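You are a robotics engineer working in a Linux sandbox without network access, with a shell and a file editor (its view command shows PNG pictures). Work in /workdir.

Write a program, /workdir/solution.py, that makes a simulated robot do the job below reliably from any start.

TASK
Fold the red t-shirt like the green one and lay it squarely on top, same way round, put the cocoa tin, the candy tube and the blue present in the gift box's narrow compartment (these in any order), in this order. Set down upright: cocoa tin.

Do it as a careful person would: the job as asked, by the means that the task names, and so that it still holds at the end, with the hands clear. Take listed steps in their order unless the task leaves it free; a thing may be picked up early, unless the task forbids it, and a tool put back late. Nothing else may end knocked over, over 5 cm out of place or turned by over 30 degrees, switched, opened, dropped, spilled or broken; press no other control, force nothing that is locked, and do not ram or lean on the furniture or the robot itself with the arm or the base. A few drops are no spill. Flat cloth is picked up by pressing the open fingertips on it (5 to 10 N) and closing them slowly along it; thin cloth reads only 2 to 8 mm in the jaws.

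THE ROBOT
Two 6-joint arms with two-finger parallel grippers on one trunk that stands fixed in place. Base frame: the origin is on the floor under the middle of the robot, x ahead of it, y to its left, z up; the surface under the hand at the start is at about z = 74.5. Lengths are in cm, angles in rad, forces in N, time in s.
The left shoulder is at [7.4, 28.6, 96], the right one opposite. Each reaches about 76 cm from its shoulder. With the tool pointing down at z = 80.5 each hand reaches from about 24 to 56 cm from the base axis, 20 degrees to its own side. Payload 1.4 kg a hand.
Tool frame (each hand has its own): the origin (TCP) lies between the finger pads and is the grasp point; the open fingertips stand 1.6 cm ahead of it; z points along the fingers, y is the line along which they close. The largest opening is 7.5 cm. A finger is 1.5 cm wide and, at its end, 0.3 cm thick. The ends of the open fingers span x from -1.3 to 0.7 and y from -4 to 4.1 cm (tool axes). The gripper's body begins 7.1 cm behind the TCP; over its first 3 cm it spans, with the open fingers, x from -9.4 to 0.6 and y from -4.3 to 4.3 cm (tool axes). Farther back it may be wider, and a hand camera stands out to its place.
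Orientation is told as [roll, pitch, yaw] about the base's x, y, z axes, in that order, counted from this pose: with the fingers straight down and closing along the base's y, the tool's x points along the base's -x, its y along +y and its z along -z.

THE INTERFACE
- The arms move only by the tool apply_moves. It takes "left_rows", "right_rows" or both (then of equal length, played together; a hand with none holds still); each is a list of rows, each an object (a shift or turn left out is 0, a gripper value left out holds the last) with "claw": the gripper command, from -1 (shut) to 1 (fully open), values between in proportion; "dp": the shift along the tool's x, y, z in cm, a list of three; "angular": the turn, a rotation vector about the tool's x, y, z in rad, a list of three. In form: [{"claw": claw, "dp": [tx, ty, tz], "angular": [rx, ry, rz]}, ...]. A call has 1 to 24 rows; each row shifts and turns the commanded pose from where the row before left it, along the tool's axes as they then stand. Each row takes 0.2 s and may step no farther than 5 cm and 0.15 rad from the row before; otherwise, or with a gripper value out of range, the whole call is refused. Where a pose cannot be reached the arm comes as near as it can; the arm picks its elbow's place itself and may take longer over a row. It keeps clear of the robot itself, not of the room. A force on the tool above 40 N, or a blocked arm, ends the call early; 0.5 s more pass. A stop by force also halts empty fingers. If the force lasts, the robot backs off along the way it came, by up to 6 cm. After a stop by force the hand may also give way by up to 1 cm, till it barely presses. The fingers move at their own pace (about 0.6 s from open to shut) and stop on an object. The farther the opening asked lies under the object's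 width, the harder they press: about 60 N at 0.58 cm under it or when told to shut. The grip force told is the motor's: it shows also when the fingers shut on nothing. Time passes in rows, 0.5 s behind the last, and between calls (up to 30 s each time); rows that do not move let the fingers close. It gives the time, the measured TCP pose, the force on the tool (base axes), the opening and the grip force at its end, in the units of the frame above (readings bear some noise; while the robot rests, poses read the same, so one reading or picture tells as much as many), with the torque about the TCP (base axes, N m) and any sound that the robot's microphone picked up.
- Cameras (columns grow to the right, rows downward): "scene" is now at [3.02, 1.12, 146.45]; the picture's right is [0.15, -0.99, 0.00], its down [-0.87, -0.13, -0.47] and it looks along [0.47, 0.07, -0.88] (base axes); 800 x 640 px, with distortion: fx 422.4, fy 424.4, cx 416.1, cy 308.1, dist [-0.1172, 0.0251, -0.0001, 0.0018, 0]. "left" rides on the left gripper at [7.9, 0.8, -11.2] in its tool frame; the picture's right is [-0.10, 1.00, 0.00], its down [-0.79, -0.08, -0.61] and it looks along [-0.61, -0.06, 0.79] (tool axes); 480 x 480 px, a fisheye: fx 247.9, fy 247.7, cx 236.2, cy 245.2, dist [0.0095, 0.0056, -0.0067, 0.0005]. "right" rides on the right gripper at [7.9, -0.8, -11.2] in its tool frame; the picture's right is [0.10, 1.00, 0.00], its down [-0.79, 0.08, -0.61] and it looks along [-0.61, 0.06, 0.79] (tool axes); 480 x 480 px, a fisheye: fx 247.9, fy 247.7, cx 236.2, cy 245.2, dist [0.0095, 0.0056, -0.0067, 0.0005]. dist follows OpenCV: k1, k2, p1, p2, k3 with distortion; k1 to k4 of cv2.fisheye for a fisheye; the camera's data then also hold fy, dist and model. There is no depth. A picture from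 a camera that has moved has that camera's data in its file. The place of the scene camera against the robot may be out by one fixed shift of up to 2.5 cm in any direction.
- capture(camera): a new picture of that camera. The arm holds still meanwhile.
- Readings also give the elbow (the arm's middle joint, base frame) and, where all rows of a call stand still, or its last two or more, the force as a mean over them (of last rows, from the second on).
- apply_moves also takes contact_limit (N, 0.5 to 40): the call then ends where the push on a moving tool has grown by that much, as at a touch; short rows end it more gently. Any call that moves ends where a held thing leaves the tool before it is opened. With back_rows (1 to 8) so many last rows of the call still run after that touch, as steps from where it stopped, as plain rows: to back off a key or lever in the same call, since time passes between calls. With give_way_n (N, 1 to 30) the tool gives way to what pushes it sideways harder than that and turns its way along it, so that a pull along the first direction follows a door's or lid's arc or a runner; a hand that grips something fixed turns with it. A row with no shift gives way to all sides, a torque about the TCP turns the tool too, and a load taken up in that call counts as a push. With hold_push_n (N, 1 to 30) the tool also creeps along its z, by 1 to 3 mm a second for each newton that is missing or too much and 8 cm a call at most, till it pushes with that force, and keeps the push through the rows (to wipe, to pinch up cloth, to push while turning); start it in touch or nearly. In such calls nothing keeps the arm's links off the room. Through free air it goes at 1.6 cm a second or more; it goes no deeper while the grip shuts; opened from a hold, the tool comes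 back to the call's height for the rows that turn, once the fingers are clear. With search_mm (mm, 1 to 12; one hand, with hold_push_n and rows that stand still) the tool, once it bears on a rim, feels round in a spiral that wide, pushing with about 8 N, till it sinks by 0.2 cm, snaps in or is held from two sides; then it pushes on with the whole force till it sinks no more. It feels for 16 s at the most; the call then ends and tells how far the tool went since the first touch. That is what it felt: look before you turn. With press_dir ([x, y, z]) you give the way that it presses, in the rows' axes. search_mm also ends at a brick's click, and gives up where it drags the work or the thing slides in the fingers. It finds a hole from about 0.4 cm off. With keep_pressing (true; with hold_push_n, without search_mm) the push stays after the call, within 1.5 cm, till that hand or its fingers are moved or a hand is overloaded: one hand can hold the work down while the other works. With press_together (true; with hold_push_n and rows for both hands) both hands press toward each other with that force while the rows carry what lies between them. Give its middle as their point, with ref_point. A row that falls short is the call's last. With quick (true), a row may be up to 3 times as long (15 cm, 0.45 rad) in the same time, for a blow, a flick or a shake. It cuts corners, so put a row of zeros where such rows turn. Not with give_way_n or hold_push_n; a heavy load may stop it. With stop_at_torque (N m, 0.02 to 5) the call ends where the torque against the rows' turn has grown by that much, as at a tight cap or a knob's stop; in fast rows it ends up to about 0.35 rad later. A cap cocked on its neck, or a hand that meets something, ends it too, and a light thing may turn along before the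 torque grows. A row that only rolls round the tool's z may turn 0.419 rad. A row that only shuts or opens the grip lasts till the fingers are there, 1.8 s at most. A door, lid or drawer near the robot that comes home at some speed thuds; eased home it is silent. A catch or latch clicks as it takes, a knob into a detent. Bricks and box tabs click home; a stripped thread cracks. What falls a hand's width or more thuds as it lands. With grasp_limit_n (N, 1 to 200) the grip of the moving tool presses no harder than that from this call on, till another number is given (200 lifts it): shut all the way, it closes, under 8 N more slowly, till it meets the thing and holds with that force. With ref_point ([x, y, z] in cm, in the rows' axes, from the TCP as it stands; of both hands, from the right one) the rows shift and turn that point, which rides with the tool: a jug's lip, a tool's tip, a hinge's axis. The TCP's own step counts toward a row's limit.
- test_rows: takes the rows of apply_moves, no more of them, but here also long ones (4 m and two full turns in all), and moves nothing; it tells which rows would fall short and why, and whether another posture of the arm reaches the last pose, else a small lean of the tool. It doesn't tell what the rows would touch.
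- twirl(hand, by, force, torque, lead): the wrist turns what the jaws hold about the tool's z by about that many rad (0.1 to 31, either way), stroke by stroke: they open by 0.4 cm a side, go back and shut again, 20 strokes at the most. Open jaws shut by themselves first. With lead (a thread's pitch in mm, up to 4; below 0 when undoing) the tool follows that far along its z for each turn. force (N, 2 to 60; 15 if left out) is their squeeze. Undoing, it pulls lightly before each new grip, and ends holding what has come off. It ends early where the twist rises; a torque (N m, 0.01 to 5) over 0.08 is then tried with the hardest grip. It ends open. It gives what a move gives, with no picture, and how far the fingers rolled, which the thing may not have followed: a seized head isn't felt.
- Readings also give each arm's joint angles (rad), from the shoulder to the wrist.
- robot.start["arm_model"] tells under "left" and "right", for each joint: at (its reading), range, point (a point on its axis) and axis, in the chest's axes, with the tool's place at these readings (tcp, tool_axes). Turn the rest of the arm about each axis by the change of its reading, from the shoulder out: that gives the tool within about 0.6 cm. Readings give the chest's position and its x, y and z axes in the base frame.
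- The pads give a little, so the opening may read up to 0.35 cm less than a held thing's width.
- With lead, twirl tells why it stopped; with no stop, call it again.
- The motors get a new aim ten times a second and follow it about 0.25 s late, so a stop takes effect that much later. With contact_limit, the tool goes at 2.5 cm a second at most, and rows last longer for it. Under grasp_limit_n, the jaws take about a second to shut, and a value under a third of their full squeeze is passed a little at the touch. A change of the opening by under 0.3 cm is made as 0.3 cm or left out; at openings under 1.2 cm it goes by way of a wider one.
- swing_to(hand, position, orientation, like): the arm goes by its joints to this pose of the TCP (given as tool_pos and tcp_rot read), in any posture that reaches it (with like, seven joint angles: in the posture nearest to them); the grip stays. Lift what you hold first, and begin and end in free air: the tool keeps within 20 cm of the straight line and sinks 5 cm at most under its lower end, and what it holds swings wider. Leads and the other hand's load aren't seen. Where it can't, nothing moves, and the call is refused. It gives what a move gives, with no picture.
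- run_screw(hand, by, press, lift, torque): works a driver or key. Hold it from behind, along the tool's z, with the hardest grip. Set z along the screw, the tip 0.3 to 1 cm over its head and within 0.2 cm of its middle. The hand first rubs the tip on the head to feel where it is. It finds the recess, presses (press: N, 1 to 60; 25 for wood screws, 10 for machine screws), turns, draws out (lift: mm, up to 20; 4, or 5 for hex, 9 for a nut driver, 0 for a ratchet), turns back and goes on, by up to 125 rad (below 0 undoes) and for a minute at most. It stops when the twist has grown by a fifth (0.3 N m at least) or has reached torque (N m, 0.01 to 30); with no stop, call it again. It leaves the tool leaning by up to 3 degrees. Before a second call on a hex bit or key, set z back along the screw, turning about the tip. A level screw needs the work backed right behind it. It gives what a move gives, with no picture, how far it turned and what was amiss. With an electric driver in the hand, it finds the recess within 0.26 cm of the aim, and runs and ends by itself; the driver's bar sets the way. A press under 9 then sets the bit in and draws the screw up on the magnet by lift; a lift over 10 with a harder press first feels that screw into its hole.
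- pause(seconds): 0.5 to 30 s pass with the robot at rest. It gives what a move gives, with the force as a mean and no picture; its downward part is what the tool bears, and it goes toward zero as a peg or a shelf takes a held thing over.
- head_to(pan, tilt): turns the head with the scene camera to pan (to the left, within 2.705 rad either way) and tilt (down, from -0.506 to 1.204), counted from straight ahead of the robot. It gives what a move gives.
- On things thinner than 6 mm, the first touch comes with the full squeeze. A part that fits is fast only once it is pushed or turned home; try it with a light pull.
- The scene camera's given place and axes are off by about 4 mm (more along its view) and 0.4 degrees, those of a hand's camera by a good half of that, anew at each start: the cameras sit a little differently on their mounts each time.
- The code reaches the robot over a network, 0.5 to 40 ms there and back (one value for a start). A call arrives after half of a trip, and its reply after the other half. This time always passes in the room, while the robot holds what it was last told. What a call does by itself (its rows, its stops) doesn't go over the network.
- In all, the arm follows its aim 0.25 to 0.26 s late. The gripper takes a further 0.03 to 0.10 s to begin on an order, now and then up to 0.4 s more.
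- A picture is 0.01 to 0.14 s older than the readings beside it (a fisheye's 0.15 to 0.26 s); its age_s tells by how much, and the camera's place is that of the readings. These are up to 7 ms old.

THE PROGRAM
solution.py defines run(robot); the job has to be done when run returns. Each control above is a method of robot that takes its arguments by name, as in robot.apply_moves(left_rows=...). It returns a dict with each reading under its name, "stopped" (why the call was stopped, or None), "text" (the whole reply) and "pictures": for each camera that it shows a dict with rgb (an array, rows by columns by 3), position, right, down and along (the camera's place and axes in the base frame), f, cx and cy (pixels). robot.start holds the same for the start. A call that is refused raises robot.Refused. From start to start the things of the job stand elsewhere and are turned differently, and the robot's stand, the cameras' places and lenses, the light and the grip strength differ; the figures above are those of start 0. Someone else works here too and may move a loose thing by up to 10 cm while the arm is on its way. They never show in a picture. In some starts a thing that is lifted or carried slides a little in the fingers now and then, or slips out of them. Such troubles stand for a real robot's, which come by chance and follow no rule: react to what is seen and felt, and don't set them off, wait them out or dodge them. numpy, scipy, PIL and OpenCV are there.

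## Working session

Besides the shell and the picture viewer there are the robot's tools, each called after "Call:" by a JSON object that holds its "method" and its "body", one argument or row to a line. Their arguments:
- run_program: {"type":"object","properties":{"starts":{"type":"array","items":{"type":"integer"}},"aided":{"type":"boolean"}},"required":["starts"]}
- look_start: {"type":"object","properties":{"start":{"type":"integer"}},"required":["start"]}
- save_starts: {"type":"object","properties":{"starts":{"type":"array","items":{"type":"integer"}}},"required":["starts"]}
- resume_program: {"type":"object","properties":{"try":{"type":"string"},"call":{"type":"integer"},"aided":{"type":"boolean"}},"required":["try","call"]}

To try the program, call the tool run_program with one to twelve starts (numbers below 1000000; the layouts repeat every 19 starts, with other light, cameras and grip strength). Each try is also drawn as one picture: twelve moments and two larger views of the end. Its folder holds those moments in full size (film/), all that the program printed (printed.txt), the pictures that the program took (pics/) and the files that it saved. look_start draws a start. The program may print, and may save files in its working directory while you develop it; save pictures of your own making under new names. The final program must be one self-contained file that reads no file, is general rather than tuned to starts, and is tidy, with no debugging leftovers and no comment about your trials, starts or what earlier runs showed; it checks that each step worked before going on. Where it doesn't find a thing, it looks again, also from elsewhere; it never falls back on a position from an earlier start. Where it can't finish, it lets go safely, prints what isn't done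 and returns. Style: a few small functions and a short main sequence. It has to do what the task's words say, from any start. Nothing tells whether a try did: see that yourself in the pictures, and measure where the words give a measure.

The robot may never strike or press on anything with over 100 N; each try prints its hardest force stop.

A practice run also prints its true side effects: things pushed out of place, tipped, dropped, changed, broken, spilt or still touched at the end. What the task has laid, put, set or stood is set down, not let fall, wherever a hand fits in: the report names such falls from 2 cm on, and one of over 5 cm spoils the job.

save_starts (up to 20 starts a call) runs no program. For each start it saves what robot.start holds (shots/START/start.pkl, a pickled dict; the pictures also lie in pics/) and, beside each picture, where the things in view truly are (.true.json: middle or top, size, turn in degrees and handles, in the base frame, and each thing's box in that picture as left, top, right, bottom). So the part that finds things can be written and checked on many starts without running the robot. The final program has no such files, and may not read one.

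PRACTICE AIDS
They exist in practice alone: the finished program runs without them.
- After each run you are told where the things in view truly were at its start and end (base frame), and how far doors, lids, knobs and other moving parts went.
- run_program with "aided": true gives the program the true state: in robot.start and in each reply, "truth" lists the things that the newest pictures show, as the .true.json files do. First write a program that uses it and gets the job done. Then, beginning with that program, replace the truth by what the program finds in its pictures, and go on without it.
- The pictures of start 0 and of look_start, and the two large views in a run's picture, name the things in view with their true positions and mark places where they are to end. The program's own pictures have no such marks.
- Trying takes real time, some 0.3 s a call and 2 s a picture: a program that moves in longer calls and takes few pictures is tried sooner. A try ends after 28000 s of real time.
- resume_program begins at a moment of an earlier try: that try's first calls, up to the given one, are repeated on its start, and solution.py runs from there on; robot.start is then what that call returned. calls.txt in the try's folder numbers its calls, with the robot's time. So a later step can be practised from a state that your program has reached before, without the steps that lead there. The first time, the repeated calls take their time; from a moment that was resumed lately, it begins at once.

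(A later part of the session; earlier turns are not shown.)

```bash
cd /workdir && cat p3_cloth.py
```

```text
# ---------------------------------------------------------------- the shirt

SIDE_FOLD = 7.8


def nip(rig, bites, inward, gap, z):
    """Presses one finger on each bite {arm: xy} and one beside the cloth, draws that one in and lifts a little."""
    above = {arm: xyz(bite - inward * gap / 2, z + 1.2 + arm.drop(gap)) for arm, bite in bites.items()}
    rig.shift({arm: above[arm] - arm.at for arm in bites}, gap=gap)
    rig.settle(above)
    stroke = xyz(inward * (gap / 2 - .2), 0)
    free = {arm: (arm.p + stroke + 2 * UP, arm.angles) for arm in bites}
    touch = {arm: arm.p + (z - arm.at[2]) * UP for arm in bites}
    press = {arm: pushing(arm.side, touch[arm], arm.R, -7 * UP) for arm in bites}
    rig.travel({arm: (touch[arm] - .3 * UP, arm.angles) for arm in bites},
               {arm: (p, angles_of(R)) for arm, (p, R) in press.items()}, step=.7, floor=TABLE - 5, weights=(4, 4, 4))
    log(rig, 'down', bites); say('   off', [(arm.at[:2] - above[arm][:2]).round(1) for arm in bites])
    ends = rig.orient({arm: (arm.p + stroke, arm.angles) for arm in bites}, TABLE - 5, (4, 4, 4))
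    rig.move({arm: [(p, tool(angles), 0.)] for arm, (p, angles) in ends.items()}, rows=int(gap / .8))
    rig.jaws(bites, 0.)
    log(rig, 'shut', bites); say('   off', [(arm.at[:2] - bite).round(1) for arm, bite in bites.items()])
    rig.travel(free, step=1.5, floor=TABLE - 5, weights=(3, 3, 3))
    say('   widths', [arm.width for arm in bites])


def pinch(rig, bites, inward, gap, z=CLOTH, thinnest=.1):
    """Takes the cloth at the bites {arm: xy}. A hand that gets too little of it tries again, deeper."""
    for deeper in (0, .6, 1.2):
        nip(rig, {arm: bite + deeper * inward for arm, bite in bites.items()}, inward, gap, z)
        bites = {arm: bite for arm, bite in bites.items() if arm.width < thinnest}
        if not bites:
            return
        say('RETRY pinch')
    raise Trouble('the fingers missed the cloth')


def check_hold(*arms):
    if min(arm.width for arm in arms) < .06:
        raise Trouble('the cloth slipped out of the fingers')


def half_fold(rig, eyes):
    """Lays the hem on the shoulders, drawing the shirt near on the way. Gives the frame of its upper half."""
    L, R = rig.arms
    shirt, (box, _) = eyes.look(lambda view: (place(view.outline(largest(view.red), CLOTH, view.wood), SHIRT), find_pile(view)))
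    across = {L: 14.8, R: -14.8}

    def hands(frame, u, height, roll=0.):
        return {arm: (frame(u, v, TABLE + height), [frame.yaw + np.pi / 2, 0, rad(roll)]) for arm, v in across.items()}

    rig.travel({L: hands(shirt, 2, 14)[L], R: ((27, -12, 97), rad([40, 20, 0]))}, gap=3.2)
    rig.travel(hands(shirt, 1.5, 12), hands(shirt, .1, 4.5, -3), weights=(1, .5, 2))
    pinch(rig, {arm: shirt(1.7, v) + eyes.offset(arm, shirt.world(SHIRT), CLOTH, 2) for arm, v in across.items()}, shirt.u, 3.2)
    half = np.linalg.norm(L.at - R.at) / 2 + .3
    across.update({L: half, R: -half})
    near = max(29, shirt.world(SHIRT)[:, 0].min() - 1)
    clear = max(box(u, 12.5)[1] for u in (-12, 0)) + 28.5
    upper = Frame((near - 21.3, np.clip(shirt(28, 0)[1], clear, max(clear, 25))), 0.)
    say('aim', fr(upper))
    rig.travel(hands(shirt, 2, 6), hands(upper, 17, 14), hands(upper, 15.8, 25), hands(upper, 22, 21), hands(upper, 32, 14), step=2.5)
    check_hold(L, R)
    left, right = (upper(34, v) + eyes.offset(arm, upper.world(SHIRT), CLOTH, 3) for arm, v in across.items())
    yaw = heading(left - right) - np.pi / 2
    upper = Frame((left + right) / 2 - 34 * unit(yaw), yaw)
    say('upper', fr(upper))
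    wiped = rig.orient(hands(upper, 41, 1, 15), RIM + 1, (2, 1, 1))
    end = {arm: (upper(37.4, v, TABLE + 1.6), wiped[arm][1]) for arm, v in across.items()}
    rig.travel(hands(upper, 34.4, 12, 5), hands(upper, 36.7, 6.5, 10), end, step=1.5, floor=RIM, weights=(2, 1, 1))
    rig.settle({arm: p for arm, (p, _) in end.items()})
    log(rig, 'there')
    check_hold(L, R)
    rig.jaws(across, 2.)
    rig.shift({arm: xyz(1.2 * upper.u, TABLE + .5 + arm.drop(2.) - arm.at[2]) for arm in across}, step=.8)
    rig.shift({arm: xyz(2.3 * upper.u, 0) for arm in across}, step=1.)
    log(rig, 'wiped')
    return upper


def find_upper(view, guess, z):
    """The frame of the shirt's upper half, by the sleeves that lie flat, and the outline of all of it at the level z."""
    cloth = largest(view.red)
    points = view.outline(cloth, CLOTH, view.wood)
    upper = guess
    for reach, least in ((5, 0), (1.5, .7)):
        local = upper.local(points)
        upper = place(points[(np.abs(local[:, 1]) > 18.5) & (np.abs(outside(local, SHIRT)) < reach)], SHIRT, upper, least)
    return upper, view.outline(cloth, z)


def side_fold(rig, eyes, upper):
    """Draws the shirt toward the box by its right cuff and folds that side in. Gives the upper half's new frame."""
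    L = rig.L
    (upper, outline), (box, _) = eyes.look(lambda view: (find_upper(view, upper, CLOTH), find_pile(view)))
    tell(rig, upper)
    cuff = Frame(upper(30.5, -23.85), upper.yaw - rad(30))

    def hand(u, v, height, yaw, roll):
        return {L: (upper(u, v, TABLE + height), [upper.yaw + rad(yaw), 0, rad(roll)])}

    rig.travel({L: (cuff(0, .3, 88), [cuff.yaw, 0, 0])}, {L: (cuff(0, .3, TABLE + 4.5), [cuff.yaw, 0, rad(3)])}, gap=3.2, weights=(1, .5, 2))
    offset = eyes.offset(L, thinned(outline), CLOTH, 2)
    pinch(rig, {L: cuff(0, 1.9) + offset}, cuff.v, 3.2)
    room = outside(box.local([upper(u, -8) for u in (22, 44)]), BOX).min()
    drag = np.clip(min(room - 11, upper(24, -8)[1] - 10), 0, 9)
    say('drag', round(drag, 1))
    upper = upper.shifted(offset)
    start = hand(32, -21.3, 6, -15, 10)
    upper = upper.shifted(-drag * upper.v)
    rig.travel(start, hand(32, -21.3, 6, -15, 10), step=1.5)
    end = hand(30.8, 7.8, 2.5, 15, -40)
    rig.travel(hand(31, -15.5, 11, 0, 5), hand(31, -7.5, 14, 0, 0), hand(30.8, 2, 10.5, 5, -15), end, step=2)
    rig.settle({L: end[L][0]})
    log(rig, 'there', [L])
    check_hold(L)
    rig.jaws([L], 2.5)
    rig.shift({L: xyz(upper.v * 3.5, -.3)})
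    return upper.shifted(-offset)


def lay(rig, eyes, upper):
    """Lifts the shirt by its folded side and lays it on the pile, its other side first and its front over that."""
    L, R = rig.arms
    say('expect', fr(upper))
    (upper, outline), (_, pile) = eyes.look(lambda view: (find_upper(view, upper, TABLE + 1.5), find_pile(view)))
    tell(rig, upper)
    u, v = upper.local(outline).T
    near = np.median(u[(u < u.min() + 2.5) & (np.abs(v) < 6)])
    side = (v < -4) & (u > near + 2) & (u < 39)
    edge = np.poly1d(np.polyfit(u[side], v[side], 1))
    say('near %.1f edge v %.1f..%.1f' % (near, edge(near), edge(42)))
    along, bite, middle = {L: 38.2, R: near + 2.1}, 2.8, (near + 43.6) / 2
    lean, errors = {L: rad([-3, 0, -35]), R: rad([10, 23, 5])}, {}

    def at_edge(arm, v, z, angles):
        return {arm: (upper(along[arm], edge(along[arm]) + v, z), angles + [upper.yaw, 0, 0])}

    def lifted(v, z):
        return at_edge(L, v, z, lean[L]) | at_edge(R, v, z, lean[R])

    def over(v, height, slope=0., skew=0.):
        """The hands over the pile, where the cloth runs up to them leaning left by the slope."""
        hands = {}
        for arm, sign in (L, 1), (R, -1):
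            extra = -edge(along[arm]) - SIDE_FOLD + sign * tilt
            up, left = unit(rad(slope)) * [extra, (extra + sign) / 2]
            hands[arm] = (pile(along[arm] - middle + .1 * sign, v + left + skew * sign, PILE_TOP + height + up) - errors[arm],
                          lean[arm] + [pile.yaw, 0, -rad(slope) / 3 * (arm is R)])
        return hands

    for arm, look, angles in ((L, rad([-3, 0, -25]), rad([0, 0, 6])), (R, rad([10, 12, 0]), rad([10, 20, 8]))):
        spot = max(along[arm] - middle, 29 - pile.o[0], -6), 4
        rig.travel({arm: (pile(*spot, 92), look + [pile.yaw, 0, 0])}, {arm: (pile(*spot, 85), look + [pile.yaw, 0, 0])}, gap=5.2)
        errors[arm] = eyes.error(arm, pile)
        rig.travel(at_edge(arm, -3 * (arm is R), 86, angles), at_edge(arm, .2, TABLE + 6, angles), weights=(1.2, .7, 4))
        spot = upper(along[arm], edge(along[arm]) + bite) + eyes.offset(arm, thinned(outline), TABLE + 1.5, 2)
        pinch(rig, {arm: spot}, upper.v, 5.2, TABLE + .5, .3)
        if arm is L:
            rig.travel({L: (xyz(L.p, TABLE + 3), lean[L] + [upper.yaw, 0, 0])})
    tilt = 0.
    rig.travel(lifted(3, 90), lifted(-3, 106), over(2.5, 33.5), step=2.5, weights=(1, 1, .5))
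    for attempt in range(2):
        rig.read(rig.robot.pause(seconds=1))
        check_hold(L, R)
        facts = dict(pile=(pile.o, pile.yaw), errors=[errors[L], errors[R]], near=near, middle=middle, edge=[edge(along[L]), edge(along[R])], tilt=tilt, shift=eyes.shift)
        dump(rig, 'HANG', facts, 'right')
        rig.travel(over(1.5, 31, 0, .5), over(-5.5, 24, 0, 1), over(-9, 19.5, 0, 1), step=1.5, floor=RIM, weights=(1, 1, .5))
        dump(rig, 'MID', facts, 'right', 'left')
        rig.travel(over(-8.5, 15.5, 10, 1), step=1.5, floor=RIM, weights=(1, 1, .5))
        dump(rig, 'LOW', facts, 'right')
        end = over(6, 3, 90)
        rig.travel(over(-6.5, 13, 20, .5), over(-1.5, 9.5, 45), over(3.5, 6, 70), end, step=1.5, floor=RIM)
        rig.settle({arm: p + pile(pile.local(arm.at)[0] - pile.local(p)[0], 0, 0) - pile(0, 0, 0) for arm, (p, _) in end.items()})
        c = dump(rig, 'LAID', facts, 'right')
        if attempt == 0:
            tilt = -.4 * ((c[1, 0] + c[2, 0]) / 2 + .8)
            say('tilt', round(tilt, 1))
            rig.travel(over(2, 9, 60), over(-5, 16, 20), over(-7, 21), over(-3, 27), over(2.5, 33.5), step=2, floor=RIM, weights=(1, 1, .5))
    rig.jaws(along, 4.)
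    rig.shift({arm: xyz(2.5 * pile.v, 1.5) for arm in along})
    eyes.shift[:2] -= errors[R][:2]
    return pile.shifted(-errors[R][:2])


def pat(rig, pile):
    """Strokes both side folds outward and presses them flat."""
    R = rig.R
    angles = [pile.yaw, rad(20), 0]
    rig.park(rig.L)
    for u, start, v in (-7, 4, 7), (0, 4, 7), (7, 4, 7), (7, -6, -7), (0, -6, -7), (-7, -6, -7):
        rig.travel({R: (pile(u, start, PILE_TOP + 7), angles)}, gap=2.)
        p, axes = pushing(R.side, pile(u, v, PILE_TOP + 1), R.R, -5 * UP)
        rig.travel({R: (pile(u, start, PILE_TOP + 2.8), R.angles)}, {R: (pile(u, v, PILE_TOP + 1.8), R.angles)},
                   {R: (p, angles_of(axes))}, step=1., floor=TABLE - 5, weights=(4, 4, 4))
        log(rig, 'pat', [R])
        rig.travel({R: (pile(u, v, PILE_TOP + 2), angles)}, {R: (pile(u, v, PILE_TOP + 7), angles)}, step=3, floor=TABLE - 5)


def check_shirt(view, pile):
    """Tells how far (cm) the red shirt's edges lie from the green one's at the most."""
    u, v = pile.local(view.outline(largest(view.red), PILE_TOP + 1.5)).T
    if len(u) < 40:
        raise Trouble('the red shirt is not to be seen')
    edges = np.r_[np.percentile(u, [3, 97]), np.percentile(v, [3, 97])]
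    say('edges', edges.round(1))
    return np.abs(edges - [-11.45, 11.45, -9.45, 9.45]).max()
```

```bash
cd /workdir && cat p4_items.py dev.py main1.py main5.py t19.py
```

```text
# ---------------------------------------------------------------- the gifts

COMPARTMENT = 13.25
STACK_TOP = 81.8
FINGER = np.array([[.7, .3, 0], [-1.3, .3, 0], [.6, .9, -3], [-4, .9, -3], [.6, 1.8, -7], [-8, 1.8, -7]])


class Gift:
    """A gift's size, its slot in the box, its colours (body, top), and how it was last seen."""

    def __init__(self, name, width, height, sides, slot, colours):
        self.name, self.width, self.height, self.slot, self.colours = name, width, height, slot, colours
        self.grip, self.opening = .77 * height, min(width + 2.6, 7.5)
        self.steady = .5 * np.arctan2(width, height)
        self.round = sides > 4
        self.radius = width / 2 / (1 if self.round else np.sqrt(.5))
        self.ring = self.radius * unit((np.arange(sides) + .5) * 2 * np.pi / sides).T
        self.middle, self.yaw, self.lying, self.failed = None, 0., False, []

    @property
    def axis(self):
        return xyz(unit(self.yaw), 0) if self.lying else UP

    def rings(self, middle, yaw, lying):
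        """The rims of its foot, of its lid's lower edge and of its top."""
        points = [xyz(p, z) for z in (-self.height / 2, self.height / 2 - .9, self.height / 2) for p in self.ring]
        return middle + Rotation.from_euler('yz', [lying * np.pi / 2, yaw]).apply(points)

    def block(self):
        """The gift as an obstacle: frame, half sizes, rounding and top."""
        if self.lying or not self.round:
            half = (self.height if self.lying else self.width) / 2, self.width / 2
            return Frame(self.middle, self.yaw), half, 0, self.middle[2] + self.width / 2
        return Frame(self.middle, 0), (0, 0), self.radius, self.middle[2] + self.height / 2


def make_gifts():
    return [Gift('cocoa tin', 4.6, 6., 16, -.7, ('brown', 'gold')),
            Gift('candy tube', 3.6, 7.5, 16, 6.1, ('stripes', 'white')),
            Gift('blue present', 4.2, 3.6, 4, -7.6, ('blue', 'blue'))]


def votes_for(view, gift):
    """Where the picture speaks for (1) or against (-1) the gift's body and its top, and where to start looking."""
    cloth = grown(opened(view.red & ~view.brown & ~grown(view.white, 3), 9), 9)
    body, top = (getattr(view, colour) & view.free & ~cloth for colour in gift.colours)
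    seeds = opened(body | top & view.gold, 2)
    size = 7 if view.lens is cv2 else 17
    body = closed(opened(body, 2), size)
    against = view.free & (view.bare | view.pale & ~top) & ~closed(seeds, 2 * size)
    return [own * 1. - (against & ~own) for own in (body, top)], grown(seeds, size)


def likeness(view, votes, rings):
    """The votes within a gift's outline in the picture, the outline's area, and the contrast across it."""
    foot, neck, top = view.pixels(rings).reshape(3, -1, 2).astype(np.float32)
    outline = cv2.convexHull(np.vstack([foot, top]))[:, 0]
    (x0, y0), (x1, y1) = np.clip([outline.min(0), outline.max(0) + 2], 0, view.free.shape[::-1]).astype(int)
    if x1 <= x0 or y1 <= y0:
        return 0, 1, 0
    parts = [(1, np.vstack([foot, neck])), (2, np.vstack([neck, top]))]
    lid, axis = rings[-len(top):].mean(0), rings[-1] - rings[len(top) - 1]
    labels = np.zeros((y1 - y0, x1 - x0), np.uint8)
    for label, points in parts if (view.eye - lid) @ axis > 0 else parts[::-1]:
        cv2.fillConvexPoly(labels, cv2.convexHull((16 * (points - [x0, y0])).astype(np.int32)), label, shift=4)
    sides = np.roll(outline, -1, 0) - outline
    lengths = np.linalg.norm(sides, axis=1) + 1e-6
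    points = outline[:, None] + sides[:, None] * np.linspace(.05, .95, 10)[:, None]
    across = (sides[:, ::-1] * [1.3, -1.3] / lengths[:, None])[:, None]
    inner, outer = (cv2.remap(view.colour, (points + s * across).astype(np.float32), None, cv2.INTER_LINEAR) for s in (-1, 1))
    contrast = np.tanh(np.linalg.norm(inner - outer, axis=2) / .45).mean(1) @ lengths / lengths.sum()
    return sum(vote[y0:y1, x0:x1][labels == k + 1].sum() for k, vote in enumerate(votes)), cv2.contourArea(outline) + 1, contrast


def fit_outline(view, votes, rings_at, first, steps, doubts):
    """The values near the first for which rings_at(values) suit the picture best: score, share of votes, values."""
    x = first = np.array(first, float)
    area = likeness(view, votes, rings_at(x))[1]

    def score(x):
        votes_in, _, contrast = likeness(view, votes, rings_at(x))
        return votes_in / area + contrast * (scale < .4) - .02 * np.sum(((x - first) / doubts) ** 2)

    for scale in (1, .5, .3, .15, .07):
        best = score(x)
        for _ in range(6):
            before = best
            for step in scale * np.vstack([steps, np.negative(steps)]):
                if (value := score(x + step)) > best:
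                    x, best = x + step, value
            if best == before:
                break
    votes_in, final, contrast = likeness(view, votes, rings_at(x))
    return best * area + (final - area) * contrast, votes_in / final, x


def find_gift(view, gift, z_doubt=.2, near=None):
    """Looks for the gift in the picture, or only near a place, and notes how it stands. Tells whether it is there."""
    votes, seeds = votes_for(view, gift)
    _, _, stats, centres = cv2.connectedComponentsWithStats(seeds.astype(np.uint8))
    fits = []
    for k in 1 + np.argsort(-stats[1:, 4])[:6]:
        spot = hit(view.eye, view.rays([centres[k]]), TABLE + 2.5)[0]
        area = (gift.width * view.K[0, 0] / np.linalg.norm(xyz(spot, TABLE + 2.5) - view.eye)) ** 2
        if not (15 < spot[0] < 85 and -58 < spot[1] < 30 and .3 < stats[k, 4] / area < 7):
            continue
        poses = [(False, 0)] + [(True, yaw) for yaw in rad([0, 90, 180, 270])] if gift.round else [(False, 0), (False, .8)]
        for lying, yaw in poses:
            z = TABLE + (gift.width if lying else gift.height) / 2
            sight = xyz(spot, z) - view.eye
            steps = [[1, 0, 0, 0], [0, 1, 0, 0], [*1.5 * sight / np.linalg.norm(sight), 0], [0, 0, 0, .4]]
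            score, share, x = fit_outline(view, votes, lambda x: gift.rings(x[:3], x[3], lying), [*spot, z, yaw],
                                          steps[:3 if gift.round and not lying else 4], [9, 9, z_doubt, 9])
            fits.append((score / area - .1 * lying, share, x[:3], x[3], lying))
    fits.sort(key=lambda fit: -fit[0])
    say('find', gift.name, *['%.2f %.2f %s %d %d;' % (a, q, b.round(1), np.degrees(c), d) for a, q, b, c, d in fits[:2]])
    if not fits or fits[0][1] < .25:
        return False
    gift.middle, gift.yaw, gift.lying = fits[0][2:]
    return True


def refind_gift(view, gift):
    """Corrects the gift's place by a hand camera's picture. Tells whether it is still about there."""
    axes = Rotation.align_vectors([gift.middle - view.eye], [UP])[0].as_matrix()
    _, share, x = fit_outline(view, votes_for(view, gift)[0], lambda x: gift.rings(gift.middle + axes @ x[:3], gift.yaw + x[3], gift.lying),
                              np.zeros(4), np.diag([1, 1, .8, .2])[:3 if gift.round and not gift.lying else 4], [2, 2, .8, .3])
    say('refind', gift.name, round(share, 2), (axes @ x[:3]).round(1), np.degrees(x[3]).round())
    if share < .3 or np.linalg.norm(x[:3]) > 3:
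        return False
    gift.middle, gift.yaw = gift.middle + axes @ x[:3], gift.yaw + x[3]
    return True


def in_hand(view, arm, gift, held):
    """The gift's rims in the tool's axes as the hand's camera shows them, for it may slide between the pads."""
    def slid(x):
        return (held - [0, 0, -1.2]) @ turned([0, x[2], 0]).T + [x[0], x[3], x[1] - 1.2]

    _, share, x = fit_outline(view, votes_for(view, gift)[0], lambda x: arm.at + slid(x) @ arm.axes.T, np.zeros(4),
                              np.vstack([np.diag([.8, .8, .15, .3]), [-.6, .8, 0, 0], [-.4, 0, .15, 0]]), [1.2, 1.2, .2, .25])
    say('in hand', round(share, 2), x.round(2))
    return slid(x) if share > .3 else held


def box_blocks(box):
    """The box's walls and the shirts in it as obstacles."""
    walls = [(17.8, 0, .3, 12.5), (8.8, 0, .3, 12.5), (-17.8, 0, .3, 12.5), (0, 12.3, 18, .3), (0, -12.3, 18, .3)]
    return ([(Frame(box(u, v), box.yaw), half, 0, RIM) for u, v, *half in walls]
            + [(Frame(box(-4.9, 0), box.yaw), (11.5, 10), 0, STACK_TOP)])


def distance(points, radii, blocks):
    """The least distance of balls from the blocks."""
    return min((beyond(np.c_[beyond(np.abs(frame.local(points)) - half) - rounding, points[:, 2] - top]) - radii).min()
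               for frame, half, rounding, top in blocks)


def clearance(rig, p, angles, gap, blocks):
    """How clear of everything (cm) the right hand is in this pose."""
    R = tool(angles)
    fingers = np.vstack([FINGER + [0, gap / 2, 0], (FINGER + [0, gap / 2, 0]) * [1, -1, 1]])
    points = np.vstack([p + fingers @ R.T, shape('right', p, R)[0][BODY]])
    clear = distance(points, np.r_[np.full(len(fingers), -.5), RADII[BODY]], blocks)
    platform = beyond(np.c_[points[:len(fingers), 0] - 17, points[:len(fingers), 2] - 87]).min()
    return min(clear, 2 * platform, 2 - 2 * rig.lacks({rig.R: (p, R)}, TABLE - .5).max())


def grasp_point(gift, middle, angles, axis=UP):
    """Where the fingertips are when they hold the gift."""
    return middle + (gift.grip - gift.height / 2) * axis + tool(angles) @ [.5, 0, 1.1]


def leeway(rig, p, angles, gap, blocks):
    """The least clearance on the way to that pose along the fingers."""
    return min(clearance(rig, p - back * tool(angles)[:, 2], angles, gap, blocks) for back in (0, 4, 8))


def takes(rig, gift, blocks):
    """The ways to take the gift: merit, the hand's angles, and the hand's tilt once the gift is upright."""
    outward = heading(gift.middle[:2] - BASE['right'])
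    period = np.pi if gift.lying else np.pi / 2
    yaws = rad(np.arange(-100, 101, 10)) if gift.round and not gift.lying else (gift.yaw - outward) % period - np.arange(-1, 3) * period
    return [(leeway(rig, grasp_point(gift, gift.middle, angles, gift.axis), angles, gift.opening, blocks) - .3 * abs(yaw)
             - sum(np.linalg.norm(angles - tried) < .3 for tried in gift.failed),
             angles, tilt + gift.lying * np.pi / 2 * np.cos(angles[0] - gift.yaw))
            for yaw in yaws if abs(yaw) < 2 for tilt in rad(np.arange(-55 * gift.lying, 51, 5)) for angles in [np.array([outward + yaw, tilt, 0])]]


def puts(rig, gift, blocks, spot, yaws, tilts):
    """The ways to stand the gift on the spot: merit, the hand's angles, and the spot."""
    middle = spot + gift.height / 2 * UP
    return [(leeway(rig, grasp_point(gift, middle, angles), angles, gift.width + 1.6, blocks), angles, spot)
            for yaw in yaws for tilt in tilts for angles in [np.array([yaw, tilt, 0])]]


def pairing(gift, starts, ends):
    """The best take and put that leave the gift about upright: merit, angles, angles and spot."""
    return max(((min(a, b) + .1 * max(a, b) - .5 * abs(put[1]) - .7 * abs(put[1] - tilt) / gift.steady, take, put, spot)
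                for a, take, tilt in starts for b, put, spot in ends if abs(put[1] - tilt) <= gift.steady),
               key=lambda plan: plan[0], default=(-99, None, None, None))


def plan_gift(rig, gift, blocks, box):
    """The best move of the gift into its slot or else to a place from where it can be taken there."""
    starts = takes(rig, gift, blocks)
    ends = [(merit - abs(put[0] - box.yaw) - .6 * nearer, put, spot) for nearer in (0, .9) for merit, put, spot in
            puts(rig, gift, blocks, box(COMPARTMENT - nearer, gift.slot, BOX_FLOOR), box.yaw + rad([-10, 0, 10, 20, 30]), rad(np.arange(0, 46, 5)))]
    plan = pairing(gift, starts, ends)
    best, put, _ = max(ends, key=lambda end: end[0])
    if plan[0] > min(best, 1.5) - 1.2:
        return plan
    tilt = max(starts, key=lambda start: start[0] - .5 * abs(start[2] - put[1]))[2]
    ends = []
    for spot in (np.array([x, y, TABLE]) for x in range(32, 57, 4) for y in np.arange(rig.wall + 6, 15, 3)):
        if distance(spot[None], gift.radius + 2.5, blocks) > 0 and abs(box.local(spot)[1]) > 12:
            yaws = heading(spot[:2] - BASE['right']) + rad([-30, 0, 30] if tilt >= 0 else [-90, -60, 60, 90])
            again = max(puts(rig, gift, blocks, spot, yaws if tilt >= 0 else yaws[:1] + np.pi / 2, [put[1]]), key=lambda end: end[0])
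            ends += [(min(merit, again[0]) - .01 * np.linalg.norm(spot - gift.middle), angles, spot) for merit, angles, _ in
                     puts(rig, gift, blocks, spot, [again[1][0]] if tilt >= 0 else yaws, [tilt])]
    detour = pairing(gift, starts, ends)
    return (detour[0] - 1,) + detour[1:] if detour[0] > plan[0] + .7 else plan


def carry_height(held, stops, blocks):
    """By how much the stops (point, angles) must rise for the hand and the points it holds to pass over everything."""
    poses = [(p + (q - p) * t, tool(a + (b - a) * t)) for (p, a), (q, b) in zip(stops, stops[1:]) for t in np.linspace(0, 1, 9)]
    points = np.vstack([np.vstack([p + held @ R.T, shape('right', p, R)[0]]) for p, R in poses])
    radii = np.tile(np.r_[np.zeros(len(held)), RADII], len(poses))
    return next((rise for rise in range(4, 13) if distance(points + rise * UP, radii, blocks) > 1.6), 13)


def take_gift(rig, eyes, gift, take):
    """Grips the gift where the hand's camera shows it. Gives its rims in the tool's axes."""
    R = rig.R

    def before(back):
        return grasp_point(gift, gift.middle, take, gift.axis) - back * tool(take)[:, 2]

    high = max(before(8)[2], 90)
    rig.travel({R: (xyz(R.p, max(R.p[2], high)), R.angles)}, {R: (xyz(before(8), high), take)}, {R: (before(8), take)}, gap=gift.opening)
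    for back in (4, 0):
        if not refind_gift(eyes.hand(R), gift):
            raise Trouble(f'the {gift.name} is no longer where it was')
        if gift.lying or not gift.round:
            take[0] += (gift.yaw - take[0] + np.pi / 4) % (np.pi / 2) - np.pi / 4
        rig.travel({R: (before(back) + R.p - R.at, take)}, step=1.5, floor=TABLE - 2, weights=(3, 3, 3))
        rig.settle({R: before(back)}, 1)
    rig.jaws([R], 0., grasp_limit_n=20)
    log(rig, 'grip', [R]); say('   want', before(0).round(1))
    if abs(R.width - gift.width) > .7:
        raise Trouble('missed the ' + gift.name)
    return (gift.rings(gift.middle, gift.yaw, gift.lying) - R.at) @ R.axes


def resting(gift, held, axes, spot):
    """Where the fingertips are when the gift that they hold in these axes rests on the spot."""
    rims = held @ axes.T
    return spot - xyz(rims[:2 * len(gift.ring)].mean(0), rims[:, 2].min())


def set_down(rig, eyes, gift, held, spot, box):
    """Lowers the gift on the spot, by what the hand's camera shows of it and of the box."""
    R = rig.R
    hover = R.p, R.angles
    for _ in range(3):
        view = eyes.hand(R)
        held = in_hand(view, R, gift, held)
        fix = in_compartment(box, spot) and fix_hand(R, view, view.rims(), lambda points: off_rims(box.local(points)), RIM, 1.)
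        shift, turn = fix or (np.zeros(3), np.eye(3))
        lean = np.arcsin(np.clip((turn @ R.axes @ (held[-1] - held[len(gift.ring) - 1]))[:2] @ unit(R.angles[0]) / gift.height, -1, 1))
        if abs(lean) > .7 * gift.steady:
            rig.travel({R: (R.p, R.angles + [0, lean - np.clip(lean, -.5 * gift.steady, .5 * gift.steady), 0])}, weights=(3, 3, 3))
        for height in (3.6, 1.2):
            goal = resting(gift, held, turn @ R.axes, spot) - shift + height * UP
            rig.shift({R: goal - R.at}, step=1.)
            rig.settle({R: goal})
        log(rig, 'low %d' % np.degrees(lean), [R]); say('   want', goal.round(1))
        if R.at[2] < goal[2] + .8:
            rig.shift({R: xyz([0, 0], goal[2] - 2 - R.at[2])}, step=.6)
            log(rig, 'set', [R])
            return
        rig.travel({R: hover}, step=2)
    raise Trouble(f'the {gift.name} does not go down')


def move_gift(rig, eyes, gift, plan, blocks, box):
    R = rig.R
    _, take, put, spot = plan
    say('plan', gift.name, round(plan[0], 1), np.degrees(take[:2]).round(), np.degrees(put[:2]).round(), box.local(spot).round(1))
    held = take_gift(rig, eyes, gift, take)
    stops = [(R.p, take), (resting(gift, held, tool(put), spot), put)]
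    if in_compartment(box, spot):
        beside = xyz(box.u + box.v * (np.clip(box.local(R.p)[1], -16, 16) - gift.slot), 0)
        stops.insert(1, (stops[1][0] + beside, (take + 2 * put) / 3))
    rise = carry_height(held, stops, blocks) + 1
    way = [{R: (p + rise * UP, angles)} for p, angles in stops]
    try:
        rig.travel(*way, step=2.5, weights=(1, 3, 3))
        set_down(rig, eyes, gift, held, spot, box)
    except Trouble as trouble:
        log(rig, 'TROUBLE', [R]); say(trouble)
        if R.width > gift.width - 1 and 'left the tool' not in str(trouble):
            rig.travel({R: (xyz(R.p, way[-1][R][0][2]), R.angles)}, way[0], {R: stops[0]}, step=2)
        raise
    finally:
        rig.move({R: [(None, None, gift.width + 1.8)]}, rows=3)
        rig.shift({R: -5 * R.R[:, 2] + 2 * UP}, step=2)
    gift.middle = spot + gift.height / 2 * UP


def in_compartment(box, point):
    return np.all(np.abs(box.local(point) - [COMPARTMENT, 0]) < [4.2, 12])


def find_gifts(rig, eyes, gifts):
    """The gifts that are to be seen; the right hand's camera helps to look for those that the head's misses."""
    def views():
        yield from eyes.scenes()
        for x, y in (34, -30), (44, -32), (46, -14):
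            rig.travel({rig.R: ((x, y, 98), [0, 0, 0])})
            yield eyes.hand(rig.R).hide_hand(rig.R)

    seen = []
    for view in views():
        seen += [gift for gift in gifts if gift not in seen and find_gift(view, gift)]
        if len(seen) == len(gifts):
            break
    return seen


def pack_all(rig, eyes, box):
    """Moves gifts until a look shows them all in the compartment, the tin upright. Gives the names of those that are not."""
    gifts = make_gifts()
    rig.spare[0] = .12
    for moves_left in range(12, -1, -1):
        seen = find_gifts(rig, eyes, gifts)
        loose = [gift for gift in seen if not in_compartment(box, gift.middle) or gift.lying and gift is gifts[0]]
        if not loose or not moves_left:
            return [gift.name for gift in gifts if gift in loose or gift not in seen]
        blocks = {gift: box_blocks(box) + [other.block() for other in seen if other is not gift] for gift in loose}
        plans = {gift: plan_gift(rig, gift, blocks[gift], box) for gift in loose}
        gift = max(loose, key=lambda gift: plans[gift][0])
        try:
            move_gift(rig, eyes, gift, plans[gift], blocks[gift], box)
        except Trouble as trouble:
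            log(rig, 'RETRY', [rig.R]); say(trouble); snap(rig, 'right')
            gift.failed.append(plans[gift][1])
            rig.jaws([rig.R], gift.opening)

def say(*a):
    with open('log.txt', 'a') as f:
        print(*a, file=f)

_read = Rig.read
def _r(self, reply):
    self.last = reply
    return _read(self, reply)
Rig.read = _r

def log(rig, name, arms=None):
    say('%-7s t=%.0f' % (name, rig.last['t']), ' | '.join('%s %s d%s a%s F%s w %.2f' % (
        a.side[0], a.at.round(1), (a.p - a.at).round(1), np.degrees(angles_of(a.axes)).round(), a.force.round(0), a.width) for a in arms or rig.arms))

def truth(r, name):
    return next((t for t in r.get('truth', []) if t['name'].startswith(name)), None)

def shirt_frame(r):
    c = np.array(truth(r, 'red')['own_corners'])[:, :2]
    return Frame((c[0] + c[1]) / 2, heading(c[1] - c[0]) - np.pi / 2)

def true_frame(r, name):
    b = truth(r, name)
    return Frame(b['centre'], rad(b['yaw'] + 90))

def fr(F):
    return '(%.1f %.1f %.0f°)' % (*F.o, np.degrees(F.yaw))

def snap(rig, *cams):
    rig.robot.pause(seconds=.5)
    for c in cams:
        r = rig.robot.capture(camera=c)
    return r

def tell(rig, F, name=''):
    t = truth(rig.last, 'red') or truth(rig.robot.pause(seconds=.5), 'red')
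    if F is None:
        F = true_frame(rig.last if truth(rig.last, 'folded green') else rig.robot.start, 'folded green')
    if t:
        say('TRUE', name, 'corners', F.local(np.array(t['corners'])).round(1).tolist(), 'own', F.local(np.array(t['own_corners'])).round(1).tolist(), 'neck', F.local(np.array(t['neck'])).round(1), 'top', t['top_z'])

STOP = False


import pickle
def dump(rig, name, facts, *cams):
    rig.read(rig.robot.pause(seconds=.5))
    pics = {c: rig.robot.capture(camera=c)['pictures'][c] for c in cams}
    rig.read(rig.robot.pause(seconds=.5))
    t = truth(rig.last, 'red')
    G = true_frame(rig.robot.start, 'folded green')
    with open('dump.pkl', 'ab') as f:
        pickle.dump(dict(name=name, facts=facts, pics=pics, truth=rig.last.get('truth'), G=(G.o, G.yaw), arms=[(a.at, a.axes, a.p, a.width, a.force) for a in rig.arms]), f)
    log(rig, name); tell(rig, G, name)
    c = G.local(np.array(t['corners']))
    return c[np.argsort((np.arctan2(c[:, 1], c[:, 0]) - np.pi / 2) % (2 * np.pi))]


# ---------------------------------------------------------------- the job

def retried(step, rig, eyes, *facts):
    """Runs a step of the folding; after trouble it lets go and begins that step anew, with a fresh look."""
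    for _ in range(2):
        try:
            return step(rig, eyes, *facts)
        except Trouble as trouble:
            log(rig, 'RETRY'); say(trouble)
            rig.let_go()
    return step(rig, eyes, *facts)


def run(robot):
    rig = Rig(robot)
    eyes = Eyes(rig)
    G = true_frame(robot.start, 'folded green'); say('true', fr(shirt_frame(robot.start)), fr(true_frame(robot.start, 'flat gift')), fr(G))
    undone = ['the red t-shirt', 'the gifts']
    try:
        eyes.look(lambda view: survey(eyes, view))
        upper = retried(half_fold, rig, eyes)
        upper = retried(side_fold, rig, eyes, upper)
        pile = retried(lay, rig, eyes, upper)
        pat(rig, pile)
        off, box = eyes.look(lambda view: (check_shirt(view, pile), find_box(view, pile.shifted(4.9 * pile.u))))
        rig.read(robot.pause(seconds=.5)); tell(rig, None, 'END')
        undone = [f'the red t-shirt (an edge is {off:.1f} cm off)'] * int(off > 2.5) + ['the gifts']
        undone[-1:] = pack_all(rig, eyes, box)
    except (Trouble, robot.Refused) as trouble:
        log(rig, 'TROUBLE'); say(trouble)
        print('Stopped:', trouble)
        rig.let_go()
    print('Not done: ' + ', '.join(undone) if undone else 'Done.')


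# ---------------------------------------------------------------- the job

def retried(step, rig, eyes, *facts):
    """Runs a step of the folding; after trouble it lets go and begins that step anew, with a fresh look."""
    for _ in range(2):
        try:
            return step(rig, eyes, *facts)
        except Trouble as trouble:
            log(rig, 'RETRY'); say(trouble)
            rig.let_go()
    return step(rig, eyes, *facts)


def run(robot):
    rig = Rig(robot)
    eyes = Eyes(rig)
    G = true_frame(robot.start, 'folded green'); say('true', fr(shirt_frame(robot.start)), fr(true_frame(robot.start, 'flat gift')), fr(G))
    undone = ['the red t-shirt', 'the gifts']
    try:
        eyes.look(lambda view: survey(eyes, view))
        upper = retried(half_fold, rig, eyes)
        upper = retried(side_fold, rig, eyes, upper)
        pile = retried(lay, rig, eyes, upper)
        pat(rig, pile)
        off, box = eyes.look(lambda view: (check_shirt(view, pile), find_box(view, pile.shifted(4.9 * pile.u))))
        rig.read(robot.pause(seconds=.5)); tell(rig, None, 'END')
        undone = [f'the red t-shirt (an edge is {off:.1f} cm off)'] * int(off > 2.5) + ['the gifts']
    except (Trouble, robot.Refused) as trouble:
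        log(rig, 'TROUBLE'); say(trouble)
        print('Stopped:', trouble)
        rig.let_go()
    print('Not done: ' + ', '.join(undone) if undone else 'Done.')
import pickle,glob,sys
exec(open('solution.py').read()); say=lambda *a:None
def load(d):
    out=[]
    try:
        with open(d+'/dump.pkl','rb') as f:
            while 1: out.append(pickle.load(f))
    except (EOFError,FileNotFoundError): pass
    return out
def corners(e):
    G=Frame(*e['G']); t=truth(e,'red'); c=G.local(np.array(t['corners']))
    return c[np.argsort((np.arctan2(c[:, 1], c[:, 0]) - np.pi / 2) % (2 * np.pi))]
if __name__=='__main__':
    from PIL import Image
    ims=[]
    for s in (1,18,9,12,14,6):
        D=load(f'runs/030_start{s}')
        ims.append([e['pics']['right']['rgb'] for e in D if e['name']=='MID'][:1]+[e['pics']['left']['rgb'] for e in D if e['name']=='MID'][:1]+[e['pics']['right']['rgb'] for e in D if e['name']=='LOW'][:1])
    a=np.hstack([np.vstack([np.array(x,np.uint8)[:300,70:410] for x in col]) for col in ims])
    Image.fromarray(a).save('v/m.png')
```

```bash
cd /workdir; cat sum.py; cat build.sh
```

```text
# sum.py RUN : one line per start with the final corners (near-left, near-right, far-right, far-left) in the green shirt's frame
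import sys,glob,re,json,numpy as np
rows=[]
for d in sorted(glob.glob(f'runs/{sys.argv[1]}_*'),key=lambda d:int(d.split('start')[1])):
    L=open(d+'/log.txt').read().splitlines(); n=d.split('start')[1]
    tag=sys.argv[2] if len(sys.argv)>2 else 'END'
    e=[l for l in L if l.startswith('TRUE '+tag)]; k=int(sys.argv[3]) if len(sys.argv)>3 else -1
    w=' '.join(re.sub(r'[\[\]]','',l.split('widths')[1]).strip() for l in L if 'widths' in l)
    ed=[l for l in L if l.startswith('near')]; ed=ed[-1].replace('near ','').replace('edge v ','') if ed else ''
    bad=[L[i+1][:60] if l.startswith('TROUBLE') else l[:70] for i,l in enumerate(L) if l.startswith(('TROUBLE','LAPSE','RETRY'))]
    s=''
    if e:
        c=np.array(json.loads(re.search(r'corners (\[\[.*?\]\])',e[k])[1])); c=c[np.argsort((np.arctan2(c[:,1],c[:,0])-np.pi/2)%(2*np.pi))]
        neck=np.array(re.search(r'neck \[(.*?)\]',e[k])[1].split(),float); top=float(e[k].split()[-1])
        rows.append(np.r_[c.ravel(),neck,top]); s=' '.join('%5.1f,%5.1f'%tuple(p) for p in c)+' n%5.1f,%4.1f %.1f'%(*neck,top)
    print('%3s'%n,s,'|',ed,'|',w,*bad[:3])
if rows:
    for f in (np.median,np.std): print('   ',' '.join('%5.1f'%x for x in f(rows,0)))
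#!/bin/sh
cd /workdir; cat p0_head.py p1_arm.py p2_see.py p3_cloth.py p4_items.py dev.py ${1:-main1.py} > solution.py
```

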